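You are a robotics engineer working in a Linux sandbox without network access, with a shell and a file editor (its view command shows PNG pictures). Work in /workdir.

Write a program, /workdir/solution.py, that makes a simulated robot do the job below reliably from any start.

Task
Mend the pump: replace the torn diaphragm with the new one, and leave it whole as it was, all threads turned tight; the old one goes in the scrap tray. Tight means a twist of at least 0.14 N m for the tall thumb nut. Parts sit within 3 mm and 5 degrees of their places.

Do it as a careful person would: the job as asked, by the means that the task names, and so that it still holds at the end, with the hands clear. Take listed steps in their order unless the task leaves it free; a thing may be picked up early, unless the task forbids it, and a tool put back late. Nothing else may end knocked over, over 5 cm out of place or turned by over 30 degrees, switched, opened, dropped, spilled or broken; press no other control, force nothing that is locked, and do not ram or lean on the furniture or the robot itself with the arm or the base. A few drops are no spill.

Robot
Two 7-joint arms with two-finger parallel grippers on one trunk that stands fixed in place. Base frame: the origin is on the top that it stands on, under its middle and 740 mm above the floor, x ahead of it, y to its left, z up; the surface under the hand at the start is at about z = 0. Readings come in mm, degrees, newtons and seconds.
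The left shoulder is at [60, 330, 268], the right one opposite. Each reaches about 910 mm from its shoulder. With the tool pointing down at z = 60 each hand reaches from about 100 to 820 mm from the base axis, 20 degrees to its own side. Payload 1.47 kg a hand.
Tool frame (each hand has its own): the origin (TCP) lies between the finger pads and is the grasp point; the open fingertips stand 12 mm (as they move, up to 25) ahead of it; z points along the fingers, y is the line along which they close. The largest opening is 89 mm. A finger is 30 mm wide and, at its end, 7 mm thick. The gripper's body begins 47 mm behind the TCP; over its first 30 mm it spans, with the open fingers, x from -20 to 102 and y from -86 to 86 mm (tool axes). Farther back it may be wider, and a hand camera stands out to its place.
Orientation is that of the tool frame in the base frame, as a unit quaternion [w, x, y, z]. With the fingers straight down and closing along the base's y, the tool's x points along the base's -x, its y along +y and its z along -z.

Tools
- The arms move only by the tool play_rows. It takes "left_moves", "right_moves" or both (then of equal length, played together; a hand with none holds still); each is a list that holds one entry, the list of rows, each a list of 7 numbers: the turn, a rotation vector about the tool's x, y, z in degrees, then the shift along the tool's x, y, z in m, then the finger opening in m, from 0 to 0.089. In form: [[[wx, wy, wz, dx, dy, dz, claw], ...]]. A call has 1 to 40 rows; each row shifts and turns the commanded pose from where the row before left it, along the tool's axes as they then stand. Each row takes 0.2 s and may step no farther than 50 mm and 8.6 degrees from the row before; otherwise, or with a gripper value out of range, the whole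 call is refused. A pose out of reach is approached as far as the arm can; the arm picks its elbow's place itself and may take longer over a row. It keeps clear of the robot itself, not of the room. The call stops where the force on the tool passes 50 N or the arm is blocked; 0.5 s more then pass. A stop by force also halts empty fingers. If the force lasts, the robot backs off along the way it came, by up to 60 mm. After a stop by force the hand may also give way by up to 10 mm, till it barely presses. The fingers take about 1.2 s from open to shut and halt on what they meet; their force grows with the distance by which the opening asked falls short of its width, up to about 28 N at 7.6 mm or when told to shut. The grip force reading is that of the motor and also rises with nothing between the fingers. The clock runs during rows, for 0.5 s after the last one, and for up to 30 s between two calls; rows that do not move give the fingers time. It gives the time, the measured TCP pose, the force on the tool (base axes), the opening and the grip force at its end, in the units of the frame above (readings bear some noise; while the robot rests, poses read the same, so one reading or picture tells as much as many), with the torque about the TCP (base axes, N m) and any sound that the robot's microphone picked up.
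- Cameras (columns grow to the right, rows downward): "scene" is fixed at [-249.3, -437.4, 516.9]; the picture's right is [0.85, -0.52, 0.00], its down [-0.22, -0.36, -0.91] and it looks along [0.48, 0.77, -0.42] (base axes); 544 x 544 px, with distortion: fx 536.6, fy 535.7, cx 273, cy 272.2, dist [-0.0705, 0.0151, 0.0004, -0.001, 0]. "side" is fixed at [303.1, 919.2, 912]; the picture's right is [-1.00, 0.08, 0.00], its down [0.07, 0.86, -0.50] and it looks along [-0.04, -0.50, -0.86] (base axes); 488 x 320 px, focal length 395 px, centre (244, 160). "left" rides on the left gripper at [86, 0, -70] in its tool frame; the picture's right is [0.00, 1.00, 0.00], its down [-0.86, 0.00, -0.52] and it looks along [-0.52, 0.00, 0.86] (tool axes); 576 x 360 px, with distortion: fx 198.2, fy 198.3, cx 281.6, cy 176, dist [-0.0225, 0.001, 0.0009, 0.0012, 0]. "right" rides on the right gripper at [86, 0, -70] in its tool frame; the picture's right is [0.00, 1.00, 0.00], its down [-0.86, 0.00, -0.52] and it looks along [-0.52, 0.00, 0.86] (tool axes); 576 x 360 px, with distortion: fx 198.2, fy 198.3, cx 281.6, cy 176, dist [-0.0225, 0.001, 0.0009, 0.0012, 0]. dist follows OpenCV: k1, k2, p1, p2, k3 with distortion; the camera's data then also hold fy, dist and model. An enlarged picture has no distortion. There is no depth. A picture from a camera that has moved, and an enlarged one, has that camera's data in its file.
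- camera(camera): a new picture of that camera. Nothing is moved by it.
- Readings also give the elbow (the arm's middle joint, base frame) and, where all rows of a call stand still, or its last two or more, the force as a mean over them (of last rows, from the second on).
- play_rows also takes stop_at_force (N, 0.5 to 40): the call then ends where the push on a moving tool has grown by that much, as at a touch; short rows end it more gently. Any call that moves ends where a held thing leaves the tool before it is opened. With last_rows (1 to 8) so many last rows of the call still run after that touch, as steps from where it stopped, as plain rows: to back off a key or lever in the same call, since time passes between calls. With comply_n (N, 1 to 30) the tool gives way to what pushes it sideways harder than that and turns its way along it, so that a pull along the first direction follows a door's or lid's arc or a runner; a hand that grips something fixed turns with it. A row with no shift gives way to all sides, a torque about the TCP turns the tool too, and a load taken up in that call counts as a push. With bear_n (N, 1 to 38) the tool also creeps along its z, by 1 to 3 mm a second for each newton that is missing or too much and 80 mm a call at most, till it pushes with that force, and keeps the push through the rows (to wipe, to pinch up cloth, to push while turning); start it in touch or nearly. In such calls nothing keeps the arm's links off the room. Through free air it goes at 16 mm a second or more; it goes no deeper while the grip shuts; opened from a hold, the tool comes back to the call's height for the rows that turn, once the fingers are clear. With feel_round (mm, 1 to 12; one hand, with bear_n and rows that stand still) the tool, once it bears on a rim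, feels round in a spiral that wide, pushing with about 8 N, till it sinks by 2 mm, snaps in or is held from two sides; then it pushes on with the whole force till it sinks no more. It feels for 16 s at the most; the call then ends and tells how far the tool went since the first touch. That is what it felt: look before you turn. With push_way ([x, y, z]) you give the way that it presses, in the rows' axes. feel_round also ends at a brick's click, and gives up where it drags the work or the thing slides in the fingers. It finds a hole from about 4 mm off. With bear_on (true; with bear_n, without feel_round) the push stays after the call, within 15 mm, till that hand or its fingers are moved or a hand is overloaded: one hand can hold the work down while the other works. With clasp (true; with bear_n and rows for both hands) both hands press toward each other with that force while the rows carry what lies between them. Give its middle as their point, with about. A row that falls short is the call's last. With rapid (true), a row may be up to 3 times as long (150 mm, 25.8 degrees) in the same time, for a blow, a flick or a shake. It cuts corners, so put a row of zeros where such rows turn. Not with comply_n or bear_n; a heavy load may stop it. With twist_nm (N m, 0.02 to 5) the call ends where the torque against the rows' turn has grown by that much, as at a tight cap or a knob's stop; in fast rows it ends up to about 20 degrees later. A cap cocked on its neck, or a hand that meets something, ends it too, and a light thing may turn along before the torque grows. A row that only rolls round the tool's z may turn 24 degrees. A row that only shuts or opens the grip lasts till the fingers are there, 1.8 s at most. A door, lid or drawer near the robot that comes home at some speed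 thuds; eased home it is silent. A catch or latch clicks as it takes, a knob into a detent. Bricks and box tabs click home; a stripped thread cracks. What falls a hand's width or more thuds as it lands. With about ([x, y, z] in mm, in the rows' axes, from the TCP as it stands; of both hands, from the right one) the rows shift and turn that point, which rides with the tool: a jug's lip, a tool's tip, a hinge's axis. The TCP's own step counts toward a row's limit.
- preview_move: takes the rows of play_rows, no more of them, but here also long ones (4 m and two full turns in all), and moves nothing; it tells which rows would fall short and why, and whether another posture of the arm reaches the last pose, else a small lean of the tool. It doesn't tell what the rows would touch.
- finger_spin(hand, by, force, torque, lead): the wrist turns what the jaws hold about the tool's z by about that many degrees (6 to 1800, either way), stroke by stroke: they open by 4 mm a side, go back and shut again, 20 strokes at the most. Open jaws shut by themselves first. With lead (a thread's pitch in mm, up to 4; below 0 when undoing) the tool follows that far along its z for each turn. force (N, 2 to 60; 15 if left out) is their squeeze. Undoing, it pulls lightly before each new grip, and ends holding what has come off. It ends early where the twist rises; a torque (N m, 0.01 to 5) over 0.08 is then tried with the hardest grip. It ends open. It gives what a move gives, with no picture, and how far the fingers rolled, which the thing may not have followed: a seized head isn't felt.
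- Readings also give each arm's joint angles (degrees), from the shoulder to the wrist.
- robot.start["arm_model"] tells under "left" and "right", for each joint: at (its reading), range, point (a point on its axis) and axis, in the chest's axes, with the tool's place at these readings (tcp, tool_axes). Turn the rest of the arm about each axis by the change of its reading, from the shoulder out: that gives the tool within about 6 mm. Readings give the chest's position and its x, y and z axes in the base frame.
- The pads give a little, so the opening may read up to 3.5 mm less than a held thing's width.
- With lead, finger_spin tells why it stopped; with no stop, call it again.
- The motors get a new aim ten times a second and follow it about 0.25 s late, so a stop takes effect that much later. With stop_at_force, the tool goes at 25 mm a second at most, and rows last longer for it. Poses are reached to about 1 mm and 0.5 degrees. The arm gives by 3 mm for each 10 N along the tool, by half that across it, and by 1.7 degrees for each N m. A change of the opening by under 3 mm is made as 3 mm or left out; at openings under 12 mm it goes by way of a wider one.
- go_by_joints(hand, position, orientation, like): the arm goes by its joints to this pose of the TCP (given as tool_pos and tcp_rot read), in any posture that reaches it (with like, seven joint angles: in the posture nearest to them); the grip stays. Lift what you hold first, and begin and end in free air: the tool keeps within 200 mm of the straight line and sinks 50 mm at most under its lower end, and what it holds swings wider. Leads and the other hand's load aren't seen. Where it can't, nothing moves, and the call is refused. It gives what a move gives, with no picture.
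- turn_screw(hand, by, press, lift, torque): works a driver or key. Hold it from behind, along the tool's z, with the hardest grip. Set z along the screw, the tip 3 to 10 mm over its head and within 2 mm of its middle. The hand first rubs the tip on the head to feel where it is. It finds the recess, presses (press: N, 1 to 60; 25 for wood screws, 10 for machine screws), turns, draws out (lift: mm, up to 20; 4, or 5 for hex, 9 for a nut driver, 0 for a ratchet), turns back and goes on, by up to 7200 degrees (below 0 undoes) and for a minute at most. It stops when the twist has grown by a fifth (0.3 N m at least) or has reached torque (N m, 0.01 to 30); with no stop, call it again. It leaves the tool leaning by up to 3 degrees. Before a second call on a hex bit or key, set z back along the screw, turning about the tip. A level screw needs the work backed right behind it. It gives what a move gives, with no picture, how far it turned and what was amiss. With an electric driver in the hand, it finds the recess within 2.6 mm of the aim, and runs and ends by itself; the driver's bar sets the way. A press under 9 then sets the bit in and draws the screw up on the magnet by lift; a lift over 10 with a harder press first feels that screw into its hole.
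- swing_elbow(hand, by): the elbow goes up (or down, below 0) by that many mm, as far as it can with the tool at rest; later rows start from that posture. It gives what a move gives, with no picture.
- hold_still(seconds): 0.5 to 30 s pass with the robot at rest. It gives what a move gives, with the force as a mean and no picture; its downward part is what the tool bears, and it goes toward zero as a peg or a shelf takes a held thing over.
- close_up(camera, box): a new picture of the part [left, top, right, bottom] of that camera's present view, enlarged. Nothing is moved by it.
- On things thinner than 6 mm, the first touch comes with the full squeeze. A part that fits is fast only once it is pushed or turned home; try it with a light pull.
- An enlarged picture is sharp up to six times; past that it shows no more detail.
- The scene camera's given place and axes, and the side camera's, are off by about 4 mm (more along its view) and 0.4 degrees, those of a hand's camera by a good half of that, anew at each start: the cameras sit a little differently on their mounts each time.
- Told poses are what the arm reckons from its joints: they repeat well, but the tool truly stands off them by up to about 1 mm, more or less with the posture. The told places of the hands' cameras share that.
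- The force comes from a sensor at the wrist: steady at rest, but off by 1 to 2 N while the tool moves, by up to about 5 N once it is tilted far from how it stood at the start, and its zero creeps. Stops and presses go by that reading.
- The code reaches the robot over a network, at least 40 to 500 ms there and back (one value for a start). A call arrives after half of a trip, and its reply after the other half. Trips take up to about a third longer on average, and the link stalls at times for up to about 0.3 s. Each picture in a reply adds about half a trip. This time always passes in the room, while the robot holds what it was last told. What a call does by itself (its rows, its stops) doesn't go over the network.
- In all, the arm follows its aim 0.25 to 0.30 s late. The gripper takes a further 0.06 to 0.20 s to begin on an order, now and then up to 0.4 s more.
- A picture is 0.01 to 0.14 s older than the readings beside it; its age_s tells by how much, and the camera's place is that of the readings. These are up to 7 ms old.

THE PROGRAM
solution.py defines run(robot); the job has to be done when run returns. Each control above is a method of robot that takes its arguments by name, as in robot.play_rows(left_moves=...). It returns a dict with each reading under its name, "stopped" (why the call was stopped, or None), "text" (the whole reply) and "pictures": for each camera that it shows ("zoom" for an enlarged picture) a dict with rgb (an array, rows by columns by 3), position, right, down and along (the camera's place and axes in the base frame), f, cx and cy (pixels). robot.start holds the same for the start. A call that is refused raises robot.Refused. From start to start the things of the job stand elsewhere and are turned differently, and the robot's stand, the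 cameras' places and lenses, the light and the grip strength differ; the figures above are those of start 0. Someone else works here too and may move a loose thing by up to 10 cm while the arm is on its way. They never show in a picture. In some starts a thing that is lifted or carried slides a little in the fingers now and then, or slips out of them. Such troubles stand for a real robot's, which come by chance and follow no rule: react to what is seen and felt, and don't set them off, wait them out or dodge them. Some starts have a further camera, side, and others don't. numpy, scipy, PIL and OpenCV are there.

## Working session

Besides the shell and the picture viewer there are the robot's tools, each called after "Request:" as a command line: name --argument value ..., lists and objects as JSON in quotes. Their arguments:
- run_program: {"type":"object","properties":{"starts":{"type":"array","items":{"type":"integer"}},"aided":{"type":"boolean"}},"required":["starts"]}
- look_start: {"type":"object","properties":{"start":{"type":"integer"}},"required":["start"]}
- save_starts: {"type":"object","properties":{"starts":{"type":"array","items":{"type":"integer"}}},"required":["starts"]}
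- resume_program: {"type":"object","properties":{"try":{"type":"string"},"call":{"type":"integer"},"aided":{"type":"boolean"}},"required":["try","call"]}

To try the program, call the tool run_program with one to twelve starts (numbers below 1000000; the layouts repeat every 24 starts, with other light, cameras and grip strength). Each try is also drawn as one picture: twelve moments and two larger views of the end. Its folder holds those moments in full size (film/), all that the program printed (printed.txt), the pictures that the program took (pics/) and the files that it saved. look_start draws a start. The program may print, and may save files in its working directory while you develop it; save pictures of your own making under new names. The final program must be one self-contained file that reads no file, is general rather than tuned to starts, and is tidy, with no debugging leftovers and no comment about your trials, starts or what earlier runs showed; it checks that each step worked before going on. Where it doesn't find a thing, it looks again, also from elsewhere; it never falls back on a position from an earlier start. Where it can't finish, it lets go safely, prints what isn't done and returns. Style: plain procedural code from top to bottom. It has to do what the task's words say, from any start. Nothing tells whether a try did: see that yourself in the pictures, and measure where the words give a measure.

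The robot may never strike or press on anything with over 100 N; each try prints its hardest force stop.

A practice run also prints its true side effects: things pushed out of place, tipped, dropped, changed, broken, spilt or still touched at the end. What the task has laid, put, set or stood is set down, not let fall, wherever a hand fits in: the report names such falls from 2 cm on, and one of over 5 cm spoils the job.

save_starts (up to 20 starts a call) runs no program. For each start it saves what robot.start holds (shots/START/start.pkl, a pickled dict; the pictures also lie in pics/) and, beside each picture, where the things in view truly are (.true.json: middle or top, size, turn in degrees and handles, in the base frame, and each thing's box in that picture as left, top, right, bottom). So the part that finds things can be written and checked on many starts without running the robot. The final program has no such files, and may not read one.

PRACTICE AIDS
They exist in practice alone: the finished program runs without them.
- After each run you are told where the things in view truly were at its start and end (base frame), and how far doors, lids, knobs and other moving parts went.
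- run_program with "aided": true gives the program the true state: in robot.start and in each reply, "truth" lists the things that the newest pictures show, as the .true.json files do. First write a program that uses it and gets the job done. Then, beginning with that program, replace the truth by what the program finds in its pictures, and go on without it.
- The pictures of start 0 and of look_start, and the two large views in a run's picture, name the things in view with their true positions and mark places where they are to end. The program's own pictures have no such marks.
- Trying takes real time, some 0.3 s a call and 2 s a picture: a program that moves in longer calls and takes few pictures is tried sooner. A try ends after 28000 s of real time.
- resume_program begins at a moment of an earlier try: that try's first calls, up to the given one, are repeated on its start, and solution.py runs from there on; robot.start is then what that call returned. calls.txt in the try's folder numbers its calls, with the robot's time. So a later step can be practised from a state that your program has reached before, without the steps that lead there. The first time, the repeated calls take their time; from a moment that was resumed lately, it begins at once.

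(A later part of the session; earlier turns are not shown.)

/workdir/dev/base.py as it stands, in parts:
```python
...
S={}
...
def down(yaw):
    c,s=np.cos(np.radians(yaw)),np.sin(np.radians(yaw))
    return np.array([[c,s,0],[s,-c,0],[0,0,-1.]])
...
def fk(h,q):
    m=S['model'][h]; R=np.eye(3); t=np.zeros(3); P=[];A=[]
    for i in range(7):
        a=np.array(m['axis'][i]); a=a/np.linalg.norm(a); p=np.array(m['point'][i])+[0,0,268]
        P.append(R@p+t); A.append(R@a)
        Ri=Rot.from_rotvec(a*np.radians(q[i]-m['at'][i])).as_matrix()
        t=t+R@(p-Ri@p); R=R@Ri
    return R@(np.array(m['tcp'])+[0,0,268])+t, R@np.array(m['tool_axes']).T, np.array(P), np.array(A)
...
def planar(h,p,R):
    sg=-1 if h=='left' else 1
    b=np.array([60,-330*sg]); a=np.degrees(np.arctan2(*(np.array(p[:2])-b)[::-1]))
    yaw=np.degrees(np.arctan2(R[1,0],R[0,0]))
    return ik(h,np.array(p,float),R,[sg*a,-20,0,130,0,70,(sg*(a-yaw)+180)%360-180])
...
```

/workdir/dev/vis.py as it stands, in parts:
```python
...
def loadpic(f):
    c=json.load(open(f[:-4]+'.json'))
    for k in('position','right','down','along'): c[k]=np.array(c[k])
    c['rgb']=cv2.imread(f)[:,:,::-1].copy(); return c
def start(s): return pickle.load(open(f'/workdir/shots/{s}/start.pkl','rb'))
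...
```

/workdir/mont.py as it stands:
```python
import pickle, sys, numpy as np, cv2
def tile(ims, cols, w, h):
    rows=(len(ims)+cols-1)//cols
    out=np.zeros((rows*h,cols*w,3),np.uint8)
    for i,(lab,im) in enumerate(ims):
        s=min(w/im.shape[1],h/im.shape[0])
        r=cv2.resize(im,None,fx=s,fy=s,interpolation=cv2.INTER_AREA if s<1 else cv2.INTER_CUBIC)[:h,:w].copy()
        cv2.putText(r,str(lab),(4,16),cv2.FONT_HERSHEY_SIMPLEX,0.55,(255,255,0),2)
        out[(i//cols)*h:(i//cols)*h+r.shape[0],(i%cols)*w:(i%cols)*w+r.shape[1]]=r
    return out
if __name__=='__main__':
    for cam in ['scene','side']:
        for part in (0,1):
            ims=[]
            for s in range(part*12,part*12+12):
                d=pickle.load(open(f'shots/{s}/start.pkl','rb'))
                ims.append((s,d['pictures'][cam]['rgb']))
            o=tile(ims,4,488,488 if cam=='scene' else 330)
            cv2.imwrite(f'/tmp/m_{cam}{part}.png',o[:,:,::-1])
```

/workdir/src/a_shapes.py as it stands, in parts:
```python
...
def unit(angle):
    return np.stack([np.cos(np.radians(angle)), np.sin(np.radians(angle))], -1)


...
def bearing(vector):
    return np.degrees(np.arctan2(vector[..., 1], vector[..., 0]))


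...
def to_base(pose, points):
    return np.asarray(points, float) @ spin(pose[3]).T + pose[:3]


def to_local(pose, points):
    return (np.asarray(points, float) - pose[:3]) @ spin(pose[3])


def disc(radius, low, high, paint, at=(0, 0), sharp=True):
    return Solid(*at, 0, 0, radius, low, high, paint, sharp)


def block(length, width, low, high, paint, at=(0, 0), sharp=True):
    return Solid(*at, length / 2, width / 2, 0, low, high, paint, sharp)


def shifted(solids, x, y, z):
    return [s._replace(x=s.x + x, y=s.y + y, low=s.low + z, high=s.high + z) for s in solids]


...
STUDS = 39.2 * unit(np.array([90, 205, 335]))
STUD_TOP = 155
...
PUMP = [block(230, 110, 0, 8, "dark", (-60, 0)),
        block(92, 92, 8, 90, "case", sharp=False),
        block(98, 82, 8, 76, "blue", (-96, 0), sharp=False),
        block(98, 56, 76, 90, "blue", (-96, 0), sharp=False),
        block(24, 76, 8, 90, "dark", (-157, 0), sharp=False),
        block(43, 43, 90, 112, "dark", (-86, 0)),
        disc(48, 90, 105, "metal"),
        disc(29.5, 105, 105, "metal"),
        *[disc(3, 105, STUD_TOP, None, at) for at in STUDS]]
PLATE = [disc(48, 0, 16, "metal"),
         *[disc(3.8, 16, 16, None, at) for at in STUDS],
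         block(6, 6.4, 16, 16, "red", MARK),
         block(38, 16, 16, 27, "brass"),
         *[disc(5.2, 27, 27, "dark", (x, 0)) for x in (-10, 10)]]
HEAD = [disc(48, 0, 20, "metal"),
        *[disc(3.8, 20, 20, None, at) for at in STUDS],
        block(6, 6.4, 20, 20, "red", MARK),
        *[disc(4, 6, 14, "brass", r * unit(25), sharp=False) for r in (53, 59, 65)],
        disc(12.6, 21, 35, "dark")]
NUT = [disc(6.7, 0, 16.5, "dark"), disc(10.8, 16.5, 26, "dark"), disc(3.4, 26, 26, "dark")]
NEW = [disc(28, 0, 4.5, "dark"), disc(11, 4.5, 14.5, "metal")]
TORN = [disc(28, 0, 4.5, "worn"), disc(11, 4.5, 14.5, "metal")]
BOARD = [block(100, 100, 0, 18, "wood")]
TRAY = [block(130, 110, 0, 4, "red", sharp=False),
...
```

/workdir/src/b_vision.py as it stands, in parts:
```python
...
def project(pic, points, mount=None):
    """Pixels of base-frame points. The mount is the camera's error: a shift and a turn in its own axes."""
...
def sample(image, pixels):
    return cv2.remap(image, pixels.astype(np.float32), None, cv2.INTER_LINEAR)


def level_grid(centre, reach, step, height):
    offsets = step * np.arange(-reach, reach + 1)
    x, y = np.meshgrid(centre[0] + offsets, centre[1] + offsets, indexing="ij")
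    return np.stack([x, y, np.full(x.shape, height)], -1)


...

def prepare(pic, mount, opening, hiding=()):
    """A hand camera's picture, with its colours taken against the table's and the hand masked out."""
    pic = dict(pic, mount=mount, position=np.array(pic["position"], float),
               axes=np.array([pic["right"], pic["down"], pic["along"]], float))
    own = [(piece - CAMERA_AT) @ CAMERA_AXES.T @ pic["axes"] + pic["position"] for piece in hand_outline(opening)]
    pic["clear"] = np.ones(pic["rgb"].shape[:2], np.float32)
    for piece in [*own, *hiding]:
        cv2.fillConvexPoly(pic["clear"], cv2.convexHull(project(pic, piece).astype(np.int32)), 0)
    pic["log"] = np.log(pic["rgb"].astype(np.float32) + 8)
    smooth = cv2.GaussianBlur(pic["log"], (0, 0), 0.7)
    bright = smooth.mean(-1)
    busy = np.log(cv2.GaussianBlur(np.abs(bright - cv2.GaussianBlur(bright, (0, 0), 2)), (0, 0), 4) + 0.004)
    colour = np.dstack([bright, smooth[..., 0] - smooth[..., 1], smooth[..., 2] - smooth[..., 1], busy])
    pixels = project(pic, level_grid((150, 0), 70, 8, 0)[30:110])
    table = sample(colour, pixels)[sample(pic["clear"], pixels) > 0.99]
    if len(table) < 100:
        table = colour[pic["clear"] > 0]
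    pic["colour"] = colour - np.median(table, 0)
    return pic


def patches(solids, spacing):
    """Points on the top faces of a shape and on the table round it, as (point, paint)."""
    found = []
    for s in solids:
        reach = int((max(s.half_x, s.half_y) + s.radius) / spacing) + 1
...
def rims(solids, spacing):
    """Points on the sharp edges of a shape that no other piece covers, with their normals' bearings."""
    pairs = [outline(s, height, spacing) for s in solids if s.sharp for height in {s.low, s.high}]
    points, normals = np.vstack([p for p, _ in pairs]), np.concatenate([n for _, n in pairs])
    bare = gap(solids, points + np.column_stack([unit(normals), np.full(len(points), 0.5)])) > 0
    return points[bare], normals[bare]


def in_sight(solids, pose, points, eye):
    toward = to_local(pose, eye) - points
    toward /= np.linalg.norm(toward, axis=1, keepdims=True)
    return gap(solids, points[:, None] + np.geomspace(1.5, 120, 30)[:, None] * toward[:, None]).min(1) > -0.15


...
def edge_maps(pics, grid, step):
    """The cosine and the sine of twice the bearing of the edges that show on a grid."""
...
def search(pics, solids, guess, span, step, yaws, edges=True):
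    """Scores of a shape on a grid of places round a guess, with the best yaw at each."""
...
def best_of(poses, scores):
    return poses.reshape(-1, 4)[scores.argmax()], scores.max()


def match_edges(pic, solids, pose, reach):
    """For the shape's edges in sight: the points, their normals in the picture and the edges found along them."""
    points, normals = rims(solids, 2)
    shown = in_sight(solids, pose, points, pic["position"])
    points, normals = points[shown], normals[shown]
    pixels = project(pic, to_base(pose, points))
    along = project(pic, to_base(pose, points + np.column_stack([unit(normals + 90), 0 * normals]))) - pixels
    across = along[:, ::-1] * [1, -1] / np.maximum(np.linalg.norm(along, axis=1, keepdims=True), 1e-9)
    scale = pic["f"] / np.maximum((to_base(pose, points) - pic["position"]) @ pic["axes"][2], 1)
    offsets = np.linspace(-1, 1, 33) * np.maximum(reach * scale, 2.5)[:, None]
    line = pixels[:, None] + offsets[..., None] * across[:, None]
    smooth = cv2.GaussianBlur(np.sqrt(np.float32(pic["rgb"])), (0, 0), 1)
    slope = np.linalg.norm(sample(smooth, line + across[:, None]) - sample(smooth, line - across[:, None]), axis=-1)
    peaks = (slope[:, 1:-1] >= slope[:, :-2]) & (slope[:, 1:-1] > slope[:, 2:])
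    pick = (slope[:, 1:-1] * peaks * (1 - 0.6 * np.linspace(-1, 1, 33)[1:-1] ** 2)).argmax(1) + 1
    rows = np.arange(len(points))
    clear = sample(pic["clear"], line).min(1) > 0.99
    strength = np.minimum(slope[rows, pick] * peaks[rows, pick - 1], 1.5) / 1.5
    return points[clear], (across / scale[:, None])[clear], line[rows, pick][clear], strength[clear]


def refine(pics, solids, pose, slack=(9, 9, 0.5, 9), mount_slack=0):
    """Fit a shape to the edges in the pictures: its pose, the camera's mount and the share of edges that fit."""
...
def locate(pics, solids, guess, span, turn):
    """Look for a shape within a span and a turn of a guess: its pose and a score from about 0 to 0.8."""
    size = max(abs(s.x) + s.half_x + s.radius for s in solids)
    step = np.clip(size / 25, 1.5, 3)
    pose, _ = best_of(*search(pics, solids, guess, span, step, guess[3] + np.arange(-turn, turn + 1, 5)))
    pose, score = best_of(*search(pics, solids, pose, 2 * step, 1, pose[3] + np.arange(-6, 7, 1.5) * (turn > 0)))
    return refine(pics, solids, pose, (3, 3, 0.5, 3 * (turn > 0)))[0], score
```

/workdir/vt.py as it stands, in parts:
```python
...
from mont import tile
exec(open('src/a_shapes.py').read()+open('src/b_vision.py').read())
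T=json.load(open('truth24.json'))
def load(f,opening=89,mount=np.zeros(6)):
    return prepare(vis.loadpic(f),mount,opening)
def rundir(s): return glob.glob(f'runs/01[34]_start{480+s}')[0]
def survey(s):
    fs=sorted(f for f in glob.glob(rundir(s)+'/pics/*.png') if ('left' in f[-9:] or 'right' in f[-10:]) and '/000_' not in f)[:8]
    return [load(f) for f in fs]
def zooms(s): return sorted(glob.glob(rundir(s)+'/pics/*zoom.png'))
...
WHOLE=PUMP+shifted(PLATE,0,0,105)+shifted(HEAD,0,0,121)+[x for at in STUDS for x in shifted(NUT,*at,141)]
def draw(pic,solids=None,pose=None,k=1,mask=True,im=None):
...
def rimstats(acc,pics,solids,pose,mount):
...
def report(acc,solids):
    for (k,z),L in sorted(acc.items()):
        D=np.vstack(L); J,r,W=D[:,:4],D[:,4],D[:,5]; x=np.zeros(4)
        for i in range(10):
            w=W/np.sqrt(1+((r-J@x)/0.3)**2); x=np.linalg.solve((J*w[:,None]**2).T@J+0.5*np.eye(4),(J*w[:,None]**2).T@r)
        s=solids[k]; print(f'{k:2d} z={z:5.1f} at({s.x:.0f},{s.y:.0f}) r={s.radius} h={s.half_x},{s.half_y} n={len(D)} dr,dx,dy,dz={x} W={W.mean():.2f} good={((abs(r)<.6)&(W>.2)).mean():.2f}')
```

View /tmp/a.png

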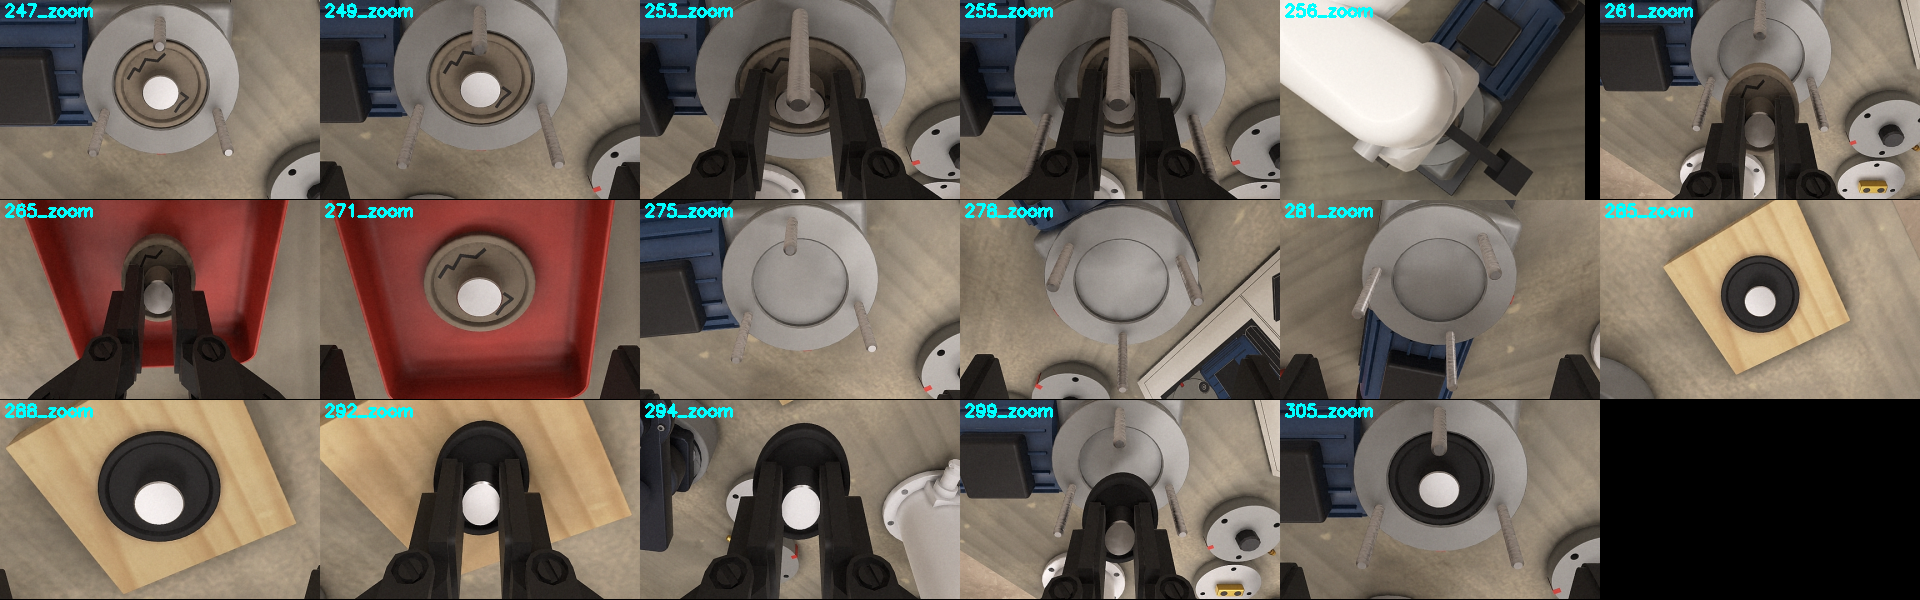

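```bash
cd /workdir && cat > t7.py <<'E'
from vt import *
A=np.array([318.3,300.3,0,-84.]); rng=np.random.default_rng(0)
def stack(n): return PUMP+[shifted(TORN,0,0,100),shifted(NEW,0,0,100),[]][n%3] if n<3 else PUMP+shifted(PLATE,0,0,105)+(shifted(HEAD,0,0,121) if n==4 else [])
cases=[('007_start4',189,4),('007_start4',193,4),('007_start4',219,3),('007_start4',281,3),('007_start4',284,3),('008_start4',247,0),('008_start4',249,0),('008_start4',275,2),('008_start4',278,2),('008_start4',281,2),('008_start4',305,1)]
mount=refine([load(f'runs/007_start4/pics/{k:03d}_zoom.png') for k in (5,9,13,17,22)],WHOLE,A,mount_slack=2.5); print(mount); mount=mount[1]
ims=[]; acc={n:{} for n in range(5)}
for d,k,n in cases:
    pic=load(f'runs/{d}/pics/{k:03d}_zoom.png',60,mount); g=A+[*rng.uniform(-50,50,2),0,rng.uniform(-15,15)]
    t=time.time(); p,sc=locate([pic],stack(n),g,100,25); out=f'{k} n={n} {p-A} {sc:.2f} t={time.time()-t:.1f} q={refine([pic],stack(n),p)[2]:.2f}|'
    for name,m,z in(('torn',TORN,100),('new',NEW,100),('plate',PLATE,105),('head',HEAD,121)):
        q,sc=locate([pic],m,p+[0,0,z,0],5,5*(z>100)); out+=f' {name} {sc:.2f}'+(f' {q-p-[0,0,z,0]}' if sc>0.4 else '')
    for at in STUDS[:2]: out+=f' nut {locate([pic],NUT,np.array([*to_base(p,[*at,141]),0]),4,0)[1]:.2f}'
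    print(out); ims.append((k,draw(pic,stack(n),p,mask=False))); rimstats(acc[n],[pic],stack(n),p,mount)
for n in (0,2,3): print('stack',n); report({k:v for k,v in acc[n].items() if k[0]>5},stack(n))
for k,m,g in((285,NEW,[-132,125,18,0]),(288,NEW,[-132,125,18,0]),(271,TORN,[434,587,4,0])):
    pic=load(f'runs/008_start4/pics/{k:03d}_zoom.png',80,mount); p,sc=locate([pic],m,np.array(g,float),100,0); print(k,p-g,sc); ims.append((k,draw(pic,m,p,mask=False)))
    mk=patches(m,2.5); u=project(pic,to_base(p,[a for a,b in mk if b!='metal']))[None]; print(np.median(sample(pic['colour'],u)[0],0))
cv2.imwrite('/tmp/a.png',tile(ims,4,480,300))
E
python3 t7.py
```

```text
(array([317.41, 300.16,  -0.16, -83.66]), array([ 0.98,  0.76, -4.02, -0.12, -0.23, -0.15]), np.float64(0.8366951124903026))
189 n=4 [-0.86 -0.14 -0.3   0.52] 0.43 t=0.7 q=0.80| torn -0.01 new 0.08 plate 0.29 head 0.70 [-0.24 -0.02 -0.35 -0.11] nut 0.02 nut -0.09
193 n=4 [-0.97 -0.05 -0.07  0.76] 0.25 t=0.7 q=0.83| torn 0.04 new -0.01 plate 0.03 head 0.42 [-0.07 -0.07 -0.09 -0.24] nut 0.04 nut -0.04
219 n=3 [-1.02  0.01 -0.12  0.47] 0.47 t=0.6 q=0.73| torn -0.06 new -0.04 plate 0.75 [-0.04 -0.01 -0.13 -0.19] head 0.22 nut -0.02 nut -0.10
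281 n=3 [-0.02  0.75  0.01  0.35] 0.41 t=0.6 q=0.88| torn -0.08 new -0.08 plate 0.69 [0.03 0.04 0.08 0.02] head 0.20 nut -0.12 nut -0.08
284 n=3 [-0.19  0.55  0.31  0.86] 0.38 t=0.6 q=0.76| torn -0.06 new -0.08 plate 0.61 [ 0.01 -0.03 -0.01 -0.6 ] head 0.18 nut -0.01 nut 0.02
247 n=0 [-1.08 -0.49 -0.53  1.21] 0.39 t=0.5 q=0.77| torn 0.69 [-0.23  0.27 -0.26  0.  ] new 0.42 [-0.24  0.28 -0.28  0.  ] plate 0.20 head 0.10 nut -0.03 nut -0.13
249 n=0 [-1.3  -0.09 -0.84  0.79] 0.31 t=0.6 q=0.85| torn 0.68 [-0.07 -0.03 -0.11  0.  ] new 0.42 [-0.05 -0.03 -0.09  0.  ] plate 0.12 head 0.03 nut 0.01 nut 0.01
275 n=2 [-0.45 -0.41 -0.26  0.91] 0.36 t=0.4 q=0.79| torn 0.28 new 0.31 plate 0.22 head 0.15 nut -0.03 nut -0.12
278 n=2 [-0.27 -0.27 -0.56  0.42] 0.33 t=0.4 q=0.87| torn 0.31 new 0.34 plate 0.17 head 0.12 nut -0.08 nut -0.07
281 n=2 [-0.72 -0.47 -0.11  0.4 ] 0.33 t=0.5 q=0.82| torn 0.27 new 0.31 plate 0.20 head 0.16 nut 0.00 nut 0.02
305 n=1 [-1.23 -0.06 -0.79  0.72] 0.26 t=0.6 q=0.81| torn 0.36 new 0.59 [0.75 0.73 0.72 0.  ] plate 0.09 head 0.02 nut 0.24 nut 0.00
stack 0
 6 z= 90.0 at(0,0) r=48 h=0,0 n=29 dr,dx,dy,dz=[-0.14  0.23  0.34 -0.18] W=0.83 good=0.45
 6 z=105.0 at(0,0) r=48 h=0,0 n=130 dr,dx,dy,dz=[-0.1  -0.24 -0.08  0.1 ] W=0.94 good=0.97
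 7 z=105.0 at(0,0) r=29.5 h=0,0 n=138 dr,dx,dy,dz=[-0.31  0.01  0.1  -0.34] W=1.00 good=0.86
 8 z=105.0 at(0,39) r=3 h=0,0 n=14 dr,dx,dy,dz=[-0.04  0.24 -0.15  0.03] W=0.72 good=0.93
 8 z=155.0 at(0,39) r=3 h=0,0 n=24 dr,dx,dy,dz=[-0.45  0.04  0.23 -0.06] W=0.83 good=0.50
 9 z=105.0 at(-36,-17) r=3 h=0,0 n=14 dr,dx,dy,dz=[-0.23 -0.23 -0.14  0.17] W=0.77 good=0.86
 9 z=155.0 at(-36,-17) r=3 h=0,0 n=21 dr,dx,dy,dz=[-0.57 -0.21  0.    0.05] W=0.72 good=0.33
10 z=105.0 at(36,-17) r=3 h=0,0 n=14 dr,dx,dy,dz=[-0.24 -0.31 -0.5   0.22] W=0.66 good=0.43
10 z=155.0 at(36,-17) r=3 h=0,0 n=19 dr,dx,dy,dz=[-0.24 -0.24 -0.02 -0.12] W=0.82 good=0.79
12 z=114.5 at(0,0) r=11 h=0,0 n=68 dr,dx,dy,dz=[-0.46 -0.14 -0.18  0.06] W=1.00 good=0.75
stack 2
 6 z= 90.0 at(0,0) r=48 h=0,0 n=53 dr,dx,dy,dz=[-0.07  0.09  0.13 -0.3 ] W=0.85 good=0.75
 6 z=105.0 at(0,0) r=48 h=0,0 n=203 dr,dx,dy,dz=[-0.29 -0.23 -0.14  0.63] W=0.93 good=0.87
 7 z=105.0 at(0,0) r=29.5 h=0,0 n=213 dr,dx,dy,dz=[ 0.03  0.02 -0.01 -0.76] W=0.99 good=0.89
 8 z=105.0 at(0,39) r=3 h=0,0 n=21 dr,dx,dy,dz=[-0.1   0.   -0.17  0.34] W=0.66 good=0.71
 8 z=155.0 at(0,39) r=3 h=0,0 n=36 dr,dx,dy,dz=[-0.05  0.18 -0.26 -0.34] W=0.86 good=0.69
 9 z=105.0 at(-36,-17) r=3 h=0,0 n=21 dr,dx,dy,dz=[-0.33 -0.17 -0.14  0.46] W=0.73 good=0.67
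 9 z=155.0 at(-36,-17) r=3 h=0,0 n=36 dr,dx,dy,dz=[-0.11 -0.04 -0.07 -0.14] W=0.76 good=0.75
10 z=105.0 at(36,-17) r=3 h=0,0 n=22 dr,dx,dy,dz=[-0.23 -0.27 -0.24  0.41] W=0.69 good=0.55
10 z=155.0 at(36,-17) r=3 h=0,0 n=36 dr,dx,dy,dz=[-0.06 -0.16  0.01 -0.04] W=0.83 good=0.69
stack 3
 6 z= 90.0 at(0,0) r=48 h=0,0 n=53 dr,dx,dy,dz=[ 0.05  0.4   0.05 -0.13] W=0.86 good=0.57
 6 z=105.0 at(0,0) r=48 h=0,0 n=138 dr,dx,dy,dz=[ 0.13 -0.21 -0.04 -1.03] W=0.75 good=0.57
 8 z=155.0 at(0,39) r=3 h=0,0 n=36 dr,dx,dy,dz=[-0.28  0.17 -0.36 -0.29] W=0.82 good=0.53
 9 z=155.0 at(-36,-17) r=3 h=0,0 n=36 dr,dx,dy,dz=[-0.04  0.28 -0.11  0.04] W=0.77 good=0.58
10 z=155.0 at(36,-17) r=3 h=0,0 n=36 dr,dx,dy,dz=[-0.9   0.22 -0.31 -0.07] W=0.85 good=0.39
11 z=105.0 at(0,0) r=48 h=0,0 n=138 dr,dx,dy,dz=[ 0.13 -0.21 -0.04 -1.03] W=0.75 good=0.57
11 z=121.0 at(0,0) r=48 h=0,0 n=211 dr,dx,dy,dz=[ 0.03 -0.   -0.02 -0.08] W=0.97 good=0.95
12 z=121.0 at(0,39) r=3.8 h=0,0 n=26 dr,dx,dy,dz=[ 0.05  0.16 -0.09 -0.13] W=0.98 good=0.81
13 z=121.0 at(-36,-17) r=3.8 h=0,0 n=25 dr,dx,dy,dz=[ 0.01 -0.02  0.15  0.1 ] W=0.97 good=0.96
14 z=121.0 at(36,-17) r=3.8 h=0,0 n=26 dr,dx,dy,dz=[ 0.03 -0.01 -0.15 -0.1 ] W=0.97 good=0.92
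15 z=121.0 at(0,-45) r=0 h=3.0,3.2 n=39 dr,dx,dy,dz=[ 0.34 -0.13 -0.29  0.31] W=1.00 good=0.69
16 z=121.0 at(0,0) r=0 h=19.0,8.0 n=58 dr,dx,dy,dz=[-0.51 -0.08  0.13  0.17] W=0.92 good=0.69
16 z=132.0 at(0,0) r=0 h=19.0,8.0 n=132 dr,dx,dy,dz=[-0.14 -0.    0.15 -0.61] W=1.00 good=0.67
17 z=132.0 at(-10,0) r=5.2 h=0,0 n=48 dr,dx,dy,dz=[-0.1  -0.04  0.02  0.29] W=1.00 good=1.00
18 z=132.0 at(10,0) r=5.2 h=0,0 n=48 dr,dx,dy,dz=[-0.12  0.09 -0.04  0.26] W=1.00 good=1.00
285 [-1.86 -0.26 -0.01  0.  ] 0.7881855
[-1.04 -0.05  0.14  1.67]
288 [-1.25  0.08 -0.    0.  ] 0.6707509
[-1.06 -0.06  0.15  1.29]
271 [-0.61  0.46 -0.42  0.  ] 0.21342152
[ 0.51 -0.75 -0.02  0.5 ]
```

View /tmp/a.png

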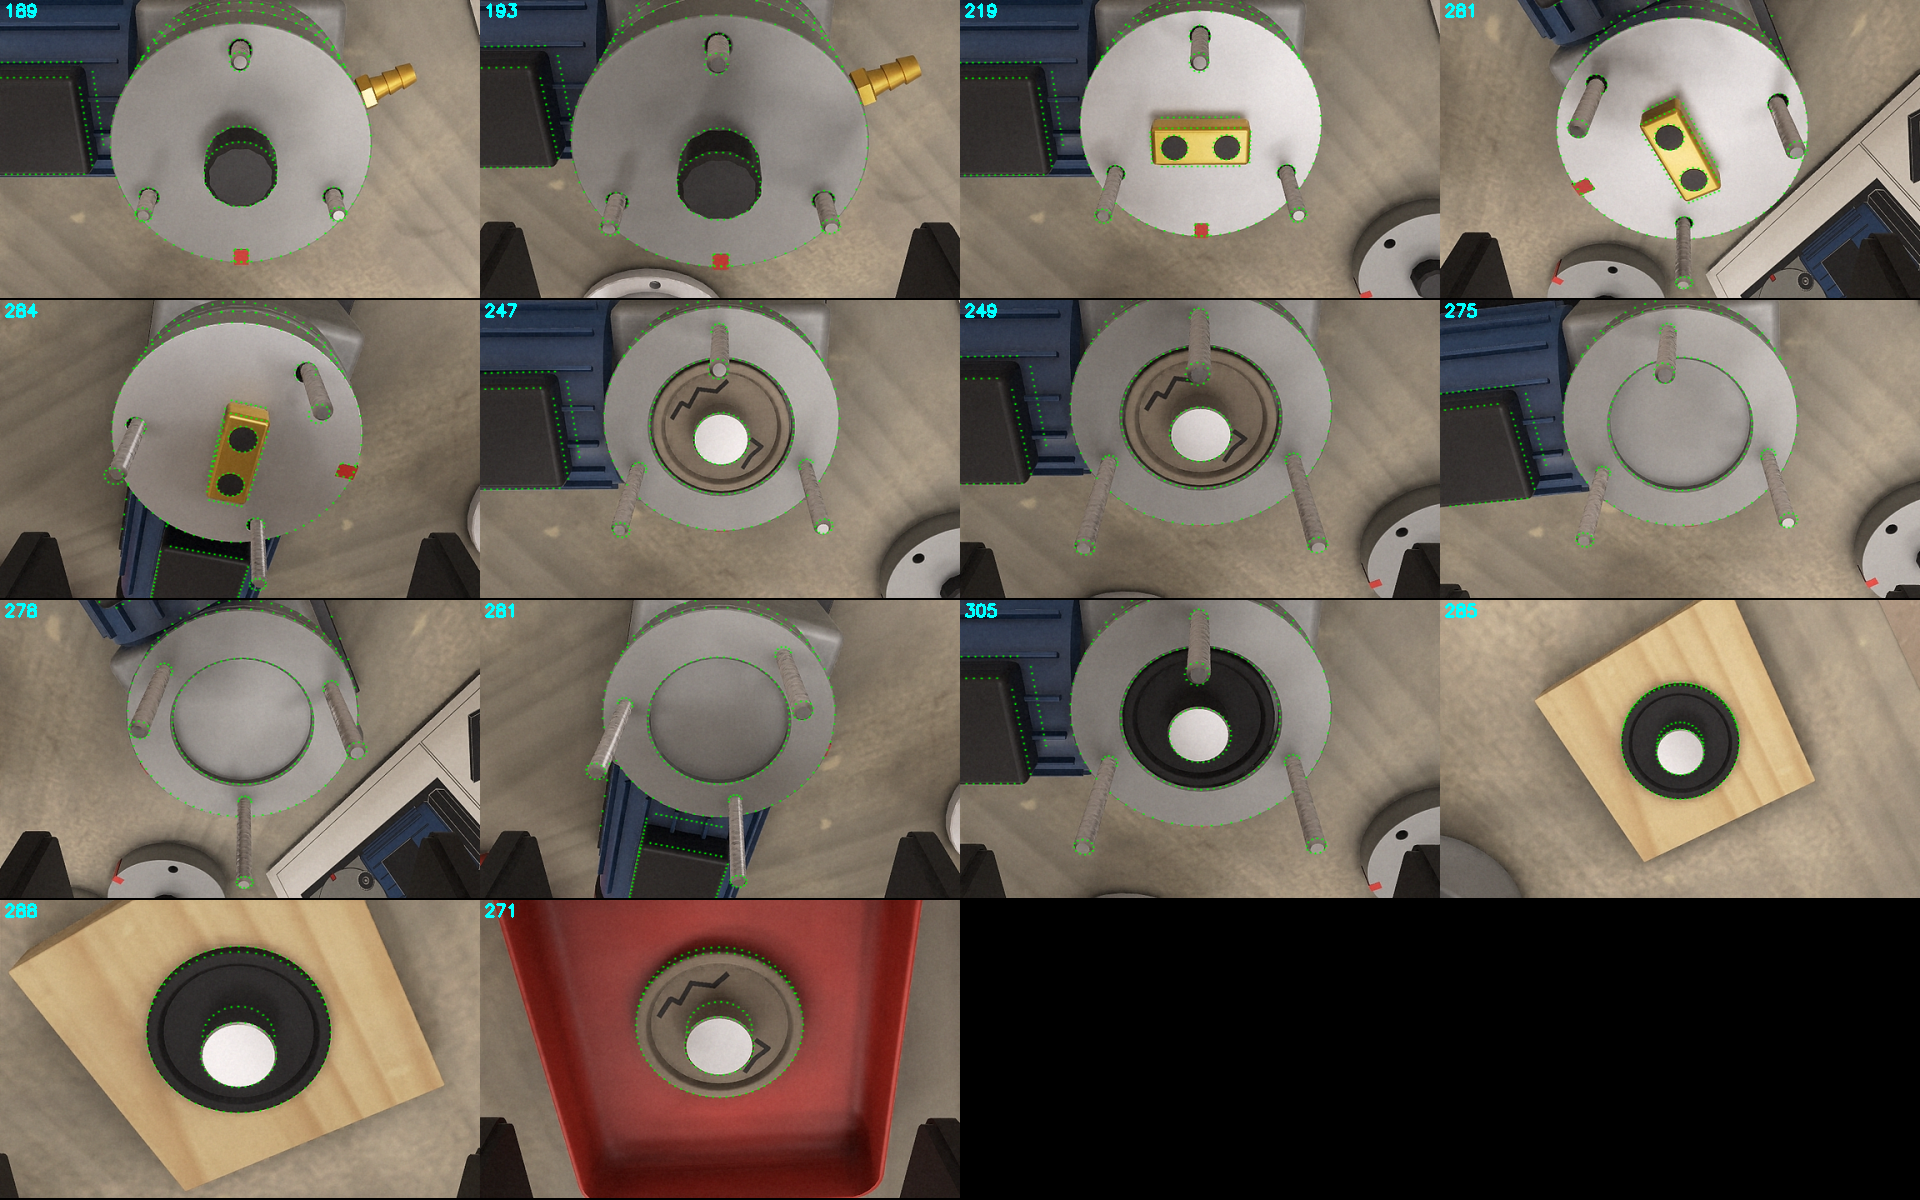

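```bash
cd /workdir && python3 - <<'E'
s=open('src/a_shapes.py').read()
s=s.replace('block(43, 43, 90, 112, "dark", (-86, 0))','block(43, 43, 90, 112, "dark", (-86, 0), sharp=False)').replace("disc(3, 105, STUD_TOP","disc(2.9, 105, STUD_TOP").replace('disc(11, 4.5, 14.5','disc(10.6, 4.5, 14.5')
s=s.replace('BOARD = [','TABLE = [block(1360, 800, 0, 0, "table")]\nBOARD = [')
open('src/a_shapes.py','w').write(s)
s=open('src/b_vision.py').read()
s=s.replace('''def prepare(pic, mount, opening, hiding=()):
    """A hand camera's picture, with its colours taken against the table's and the hand masked out."""''','''def prepare(pic, mount, opening, tint=None, hiding=()):
    """A hand camera's picture with the hand masked out and its colours taken against the table's.

    The tint is the table's redness and blueness in this camera, where already known.
    """''')
s=s.replace('''    pixels = project(pic, level_grid((150, 0), 70, 8, 0)[30:110])
    table = sample(colour, pixels)[sample(pic["clear"], pixels) > 0.99]
    if len(table) < 100:
        table = colour[pic["clear"] > 0]
    pic["colour"] = colour - np.median(table, 0)
''','''    pixels = project(pic, level_grid((150, 0), 70, 8, 0)[30:110])
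    table = sample(colour, pixels)[sample(pic["clear"], pixels) > 0.99]
    if len(table) < 2000:
        table = colour[pic["clear"] > 0][::20]
    pic["table"] = np.median(table, 0)
    if tint is not None:
        alike = np.abs(table[:, 1:3] - tint).max(1) < 0.05
        pic["table"][1:3] = tint
        if alike.mean() > 0.04:
            pic["table"] = np.median(table[alike], 0)
    pic["colour"] = colour - pic["table"]
''')
s=s.replace('''    points, normals = rims(solids, 2)
    shown = in_sight(solids, pose, points, pic["position"])
    points, normals = points[shown], normals[shown]
    pixels = project(pic, to_base(pose, points))
    along = project(pic, to_base(pose, points + np.column_stack([unit(normals + 90), 0 * normals]))) - pixels
''','''    points, normals = rims(solids, 2)
    tangents = np.column_stack([unit(normals + 90), 0 * normals])
    for s in solids:
        if s.sharp and 0 < s.radius < 20:
            facing = bearing(to_local(pose, pic["position"])[:2] - [s.x, s.y])
            for side, z in itertools.product((-90, 90), np.arange(s.low + 2, s.high - 1, 3)):
                points = np.vstack([points, [*([s.x, s.y] + s.radius * unit(facing + side)), z]])
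                tangents = np.vstack([tangents, [0, 0, 1]])
    shown = in_sight(solids, pose, points, pic["position"])
    points, tangents = points[shown], tangents[shown]
    pixels = project(pic, to_base(pose, points))
    along = project(pic, to_base(pose, points + tangents)) - pixels
''')
open('src/b_vision.py','w').write(s)
s=open('vt.py').read()
s=s.replace("def load(f,opening=89,mount=np.zeros(6)):\n    return prepare(vis.loadpic(f),mount,opening)","def load(f,opening=89,mount=np.zeros(6),tint=None):\n    return prepare(vis.loadpic(f),mount,opening,tint)")
open('vt.py','w').write(s)
E
cat > t8.py <<'E'
from vt import *
for s in range(24):
    pics=survey(s); out=f'{s:2d}'; t=time.time()
    P,Sc=search(pics,TABLE,np.array([50,0,0,0.]),500,10,np.arange(0,180,1.5)); p,sc=best_of(P,Sc); out+=f' {sc:.2f} {p}'
    m=[np.abs(edge_maps(pics,level_grid((0,0),200,5,0),5))]
    print(out,round(time.time()-t,1), '| tints',np.array([q['table'][1:3] for q in pics[:4]]).T.ravel(),'zoom',np.array([load(f,tint=np.median([q['table'][1:3] for q in pics[:4]],0))['table'][1:3] for f in zooms(s)[6:]]).T.ravel() if s<5 else '')
E
python3 t8.py; sed -i "s/60,mount)/60,mount,tint)/; s/80,mount)/80,mount,tint)/; s/^ims=\[\]; acc/tint=load('runs\/007_start4\/pics\/000_left.png')['table'][1:3]; ims=[]; acc/; /^for n in (0,2,3)/d" t7.py; python3 t7.py
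```

```text
 0 0.30 [340. 180.   0.  45.] 0.7 | tints [ 0.08  0.08  0.08  0.11 -0.08 -0.13 -0.09 -0.12] zoom [ 0.08  0.08  0.08  0.08  0.08 -0.13 -0.13 -0.13 -0.14 -0.13]
 1 0.37 [320. 270.   0.  90.] 0.7 | tints [ 0.    0.01  0.    0.01 -0.08 -0.07 -0.06 -0.02] zoom [ 0.    0.    0.    0.01 -0.08 -0.08 -0.07 -0.09]
 2 0.33 [-10. 130.   0.  90.] 0.8 | tints [ 0.17  0.17  0.17  0.19 -0.2  -0.2  -0.2  -0.2 ] zoom [ 0.17  0.17  0.17  0.17 -0.2  -0.19 -0.19 -0.2 ]
 3 0.32 [350. 180.   0.  45.] 0.8 | tints [ 0.05  0.06  0.06  0.06 -0.11 -0.12 -0.13 -0.14] zoom [ 0.06  0.06  0.06  0.07 -0.14 -0.13 -0.13 -0.14]
 4 0.35 [360.  170.    0.   46.5] 0.7 | tints [ 0.02  0.02  0.02  0.03 -0.08 -0.08 -0.08 -0.09] zoom [ 0.03  0.03  0.03  0.03  0.03 -0.09 -0.1  -0.1  -0.1  -0.09]
 5 0.33 [ -60. -280.    0.   90.] 0.7 | tints [ 0.03  0.03  0.03  0.04 -0.09 -0.09 -0.09 -0.09] zoom 
 6 0.33 [360.  170.    0.   46.5] 0.7 | tints [ 0.04  0.04  0.05  0.05 -0.09 -0.09 -0.1  -0.11] zoom 
 7 0.31 [ -10. -180.    0.   90.] 0.7 | tints [ 0.05  0.06  0.06  0.06 -0.19 -0.19 -0.19 -0.19] zoom 
 8 0.35 [320.  130.    0.   46.5] 0.7 | tints [ 0.06  0.06  0.06  0.07 -0.16 -0.15 -0.16 -0.17] zoom 
 9 0.33 [280. 100.   0.  45.] 0.8 | tints [ 0.04  0.06  0.06  0.07 -0.05 -0.1  -0.1  -0.11] zoom 
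10 0.36 [320. 270.   0.  90.] 0.7 | tints [ 0.06  0.06  0.06  0.07 -0.16 -0.15 -0.15 -0.16] zoom 
11 0.32 [360.  170.    0.   46.5] 0.7 | tints [ 0.09  0.1   0.1   0.1  -0.14 -0.15 -0.15 -0.16] zoom 
12 0.33 [360. 180.   0.  45.] 0.8 | tints [-0.03 -0.02 -0.01  0.    0.   -0.02 -0.05 -0.05] zoom 
13 0.33 [350.  180.    0.   46.5] 0.8 | tints [ 0.06  0.06  0.06  0.06 -0.1  -0.1  -0.1  -0.11] zoom 
14 0.34 [320. 270.   0.  90.] 0.4 | tints [ 0.14  0.14  0.13  0.14 -0.2  -0.19 -0.19 -0.2 ] zoom 
15 0.33 [ -60. -170.    0.   90.] 0.4 | tints [ 0.07  0.07  0.07  0.08 -0.17 -0.18 -0.18 -0.18] zoom 
16 0.35 [ -60. -230.    0.   90.] 0.4 | tints [ 0.07  0.07  0.07  0.1  -0.14 -0.15 -0.15 -0.16] zoom 
17 0.33 [350.  170.    0.   46.5] 0.4 | tints [ 0.06  0.06  0.06  0.07 -0.11 -0.1  -0.1  -0.11] zoom 
18 0.32 [290.  100.    0.   46.5] 0.4 | tints [ 0.05  0.06  0.07  0.08 -0.07 -0.1  -0.12 -0.13] zoom 
19 0.32 [250.  70.   0.  45.] 0.4 | tints [ 0.11  0.12  0.13  0.14 -0.16 -0.19 -0.21 -0.22] zoom 
20 0.32 [280. 100.   0.  45.] 0.4 | tints [ 0.04  0.05  0.05  0.07 -0.04 -0.08 -0.1  -0.11] zoom 
21 0.35 [ -10. -220.    0.   90.] 0.4 | tints [ 0.08  0.09  0.09  0.1  -0.14 -0.15 -0.15 -0.15] zoom 
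22 0.33 [360.  170.    0.   46.5] 0.4 | tints [ 0.14  0.14  0.14  0.15 -0.21 -0.22 -0.22 -0.23] zoom 
23 0.30 [350. 180.   0.  45.] 0.4 | tints [ 0.07  0.06  0.06  0.07 -0.1  -0.14 -0.09 -0.14] zoom 
(array([317.42, 300.15,  -0.16, -83.7 ]), array([ 1.06,  0.59, -4.03, -0.18, -0.25, -0.17]), np.float64(0.8733306353702954))
189 n=4 [-0.86 -0.17 -0.29  0.38] 0.44 t=0.6 q=0.86| torn -0.01 new 0.11 plate 0.34 head 0.74 [-0.26  0.   -0.35  0.03] nut 0.05 nut -0.07
193 n=4 [-0.86 -0.18 -0.01  0.32] 0.36 t=0.6 q=0.85| torn 0.08 new 0.16 plate 0.26 head 0.69 [-0.14  0.06 -0.09  0.22] nut 0.18 nut 0.01
219 n=3 [-1.04 -0.   -0.15  0.28] 0.47 t=0.5 q=0.79| torn -0.05 new -0.03 plate 0.74 [-0.06  0.01 -0.06  0.  ] head 0.22 nut -0.02 nut -0.08
281 n=3 [-0.05  0.7  -0.02  0.29] 0.44 t=0.5 q=0.82| torn -0.09 new -0.09 plate 0.68 [0.06 0.11 0.13 0.08] head 0.22 nut -0.10 nut -0.14
284 n=3 [-0.22  0.53  0.3   0.5 ] 0.39 t=0.6 q=0.72| torn -0.07 new -0.07 plate 0.65 [ 0.04 -0.01  0.   -0.22] head 0.22 nut -0.01 nut 0.01
247 n=0 [-1.43 -0.23 -0.83  0.34] 0.41 t=0.5 q=0.85| torn 0.70 [-0.05  0.02 -0.1   0.  ] new 0.46 [-0.05  0.02 -0.1   0.  ] plate 0.21 head 0.11 nut 0.02 nut -0.11
249 n=0 [-1.36 -0.18 -0.72  0.35] 0.33 t=0.5 q=0.89| torn 0.69 [-0.06  0.04 -0.12  0.  ] new 0.45 [-0.05  0.04 -0.12  0.  ] plate 0.14 head 0.04 nut 0.06 nut 0.01
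275 n=2 [-0.57 -0.22 -0.56  0.18] 0.39 t=0.4 q=0.85| torn 0.30 new 0.35 plate 0.28 head 0.19 nut -0.01 nut -0.09
278 n=2 [-0.47 -0.21 -0.43  0.42] 0.42 t=0.4 q=0.87| torn 0.34 new 0.38 plate 0.26 head 0.18 nut -0.05 nut -0.05
281 n=2 [-0.79 -0.4  -0.37  0.26] 0.36 t=0.4 q=0.84| torn 0.28 new 0.35 plate 0.24 head 0.19 nut 0.00 nut 0.02
305 n=1 [-1.18 -0.15 -0.72  0.33] 0.35 t=0.5 q=0.86| torn 0.38 new 0.66 [0.75 0.83 0.96 0.  ] plate 0.18 head 0.09 nut 0.25 nut 0.01
285 [-1.84 -0.3   0.25  0.  ] 0.8056025
[-1.03 -0.05  0.13  1.75]
288 [-1.25  0.1   0.13  0.  ] 0.7308725
[-0.99 -0.05  0.13  1.31]
271 [-0.63  0.44 -0.34  0.  ] 0.65026385
[-0.11  0.03 -0.02  1.25]
```

```bash
cd /workdir && python3 - <<'E'
import sys,pickle,numpy as np
np.set_printoptions(suppress=True,precision=1,linewidth=200)
exec(open('dev/base.py').read())
st=pickle.load(open('shots/0/start.pkl','rb'))
print(st.keys())
exec(open('dev/model4.py').read()) if 'arm_model' not in st else None
S['model']=st.get('arm_model') or [v for k,v in list(globals().items()) if isinstance(v,dict) and 'left' in v and isinstance(v['left'],dict) and 'axis' in v['left']][0]
print(S['model']['left']['range'])
for r,z in((200,30),(300,180),(550,50),(620,240),(150,470)):
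    q,e=planar('left',[60+r,330,z],down(0)); p,R,P,A=fk('left',q); print(r,z,q,e.round(2),(P-[60,330,0])[[1,3,5,6]].ravel())
for q in([0,0,0,0,0,0,0],[0,0,0,20,0,70,0],[0,0,0,20,0,-70,0],[0,-10,0,30,0,70,0]):
    p,R,P,A=fk('left',q); print(q,p-[60,330,0],R[:,2],R[:,0],(P-[60,330,0])[[1,3,5,6]].ravel())
E
grep -h -A3 "feel " runs/012_start100/log.txt | head -8 | cut -c1-700
```

```text
dict_keys(['stopped', 'text', 'time', 'left_tool_pos', 'left_tcp_rot', 'left_ft_force', 'left_torque', 'left_gripper_width', 'left_grasp_force', 'left_joint angles', 'left_elbow', 'right_tool_pos', 'right_tcp_rot', 'right_ft_force', 'right_torque', 'right_gripper_width', 'right_grasp_force', 'right_joint angles', 'right_elbow', 'chest position', 'chest axes', 'pictures', 'arm_model'])
[[-175.0, 175.0], [-116.0, 118.0], [-175.0, 175.0], [-3.0, 181.0], [-175.0, 175.0], [-95.0, 178.0], [-175.0, 175.0]]
200 30 [  -0.   -29.3    0.  -177.1    0.    26.3   -0. ] 0.0 [  0.    0.  268.  -97.3  -0.  549.3 124.    0.  276.7 200.   -0.  179.8]
300 180 [ -0.  -31.1   0.  153.7   0.   57.4  -0. ] 0.0 [   0.     0.   268.  -106.2   -0.   546.   224.     0.   426.7  300.    -0.   329.8]
550 50 [ -0.   28.8   0.  109.2  -0.   42.   -0. ] 0.0 [  0.    0.  268.  187.3   0.  499.4 474.    0.  296.7 550.   -0.  199.8]
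620 240 [-0.  30.2  0.  73.8 -0.  76.  -0. ] 0.0 [  0.    0.  268.  193.    0.  494.6 544.    0.  486.7 620.   -0.  389.8]
150 470 [ -0.  -51.3   0.  114.3   0.  117.   -0. ] 0.0 [   0.     0.   268.  -195.9   -0.1  492.1   74.    -0.   716.7  150.    -0.   619.8]
[0, 0, 0, 0, 0, 0, 0] [-100.9   -0.1 1150.1] [-0. -0.  1.] [-1.  0. -0.] [   0.     0.   268.    52.6   -0.   561.   -24.9   -0.   903.4 -100.9   -0.1 1000.3]
[0, 0, 0, 20, 0, 70, 0] [343.6  -0.1 985.3] [ 1. -0.  0.] [-0. -0.  1.] [  0.    0.  268.   52.6  -0.  561.   96.9  -0.1 909.3 193.8  -0.1 985.3]
[0, 0, 0, 20, 0, -70, 0] [-141.    -0.1 1009.6] [-0.8  0.   0.6] [-0.6  0.  -0.8] [  0.    0.  268.   52.6  -0.  561.   96.9  -0.1 909.3 -26.2  -0.1 913.3]
[0, -10, 0, 30, 0, 70, 0] [291.9  -0.1 990. ] [ 1. -0.  0.] [-0. -0.  1.] [  0.    0.  268.    0.9  -0.  565.6  45.2  -0.1 913.9 142.1  -0.1 989.9]
 feel t=307.9 p=[318.5, 299.8, 146.1] yaw=-83.8 tilt=[-0.09  0.08] F=[0.4, 0.4, -2.1] T=[-0.07, 0.06, -0.01] w=16.1 g=27.7 stopped in row 2 (left hand): it sank and bears again, or is held from two sides; the commanded pose is now the measured one ["left joints allow a turn about the tool's z of: [150.0, -290.0]", 'the left tool went since the first touch: [-2.6, -0.2, -50.2]'] [([319.0, 301.0, 119.0], -84.0, 0)] 15
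 out t=309.8 p=[318.7, 299.5, 201.7] yaw=-84.0 tilt=[-0.09  0.08] F=[0.3, 0.3, -2.7] T=[-0.05, 0.03, -0.02] w=16.1 g=27.4 None
  fine 0 [ 0.  -0.3  0.2] 0.2
touch 0 -3 0 t=313.1 p=[317.6, 297.9, 196.3] yaw=-83.8 tilt=[ 0.09 -0.24] F=[0.0, 0.7, -2.1] T=[0.04, 0.07, -0.01] w=16.1 g=27.6 stopped in row 5 (left hand): the force on the tool changed by as much as was asked; the commanded pose now lies on the row's line, as far along as the tool got
 feel t=319.3 p=[318.8, 298.8, 146.3] yaw=-83.4 tilt=[ 0.09 -0.08] F=[0.2, 0.1, -2.0] T=[-0.01, 0.06, -0.01] w=16.1 g=28.1 stopped in row 2 (left hand): it sank and bears again, or is held from two sides; the commanded pose is now the measured one ["left joints allow a turn about the tool's z of: [150.0, -290.0]", 'the left tool went since the first touch: [-0.1, 1.7, -50.0]'] [([319.0, 299.0, 119.0], -83.0, 0)] 12
 out t=321.1 p=[318.3, 299.0, 201.6] yaw=-83.4 tilt=[ 0.26 -0.23] F=[0.4, 0.1, -2.6] T=[-0.03, 0.04, -0.02] w=16.1 g=27.6 None
  fine 0 [ 0.6 -0.4 -0.2] 0.45
touch 1 1 1.5 t=324.5 p=[318.5, 300.7, 196.1] yaw=-82.7 tilt=[ 0.1  -0.24] F=[0.1, 0.3, -2.5] T=[-0.06, 0.01, -0.02] w=16.1 g=28.1 stopped in row 5 (left hand): the force on the tool changed by as much as was asked; the commanded pose now lies on the row's line, as far along as the tool got
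```

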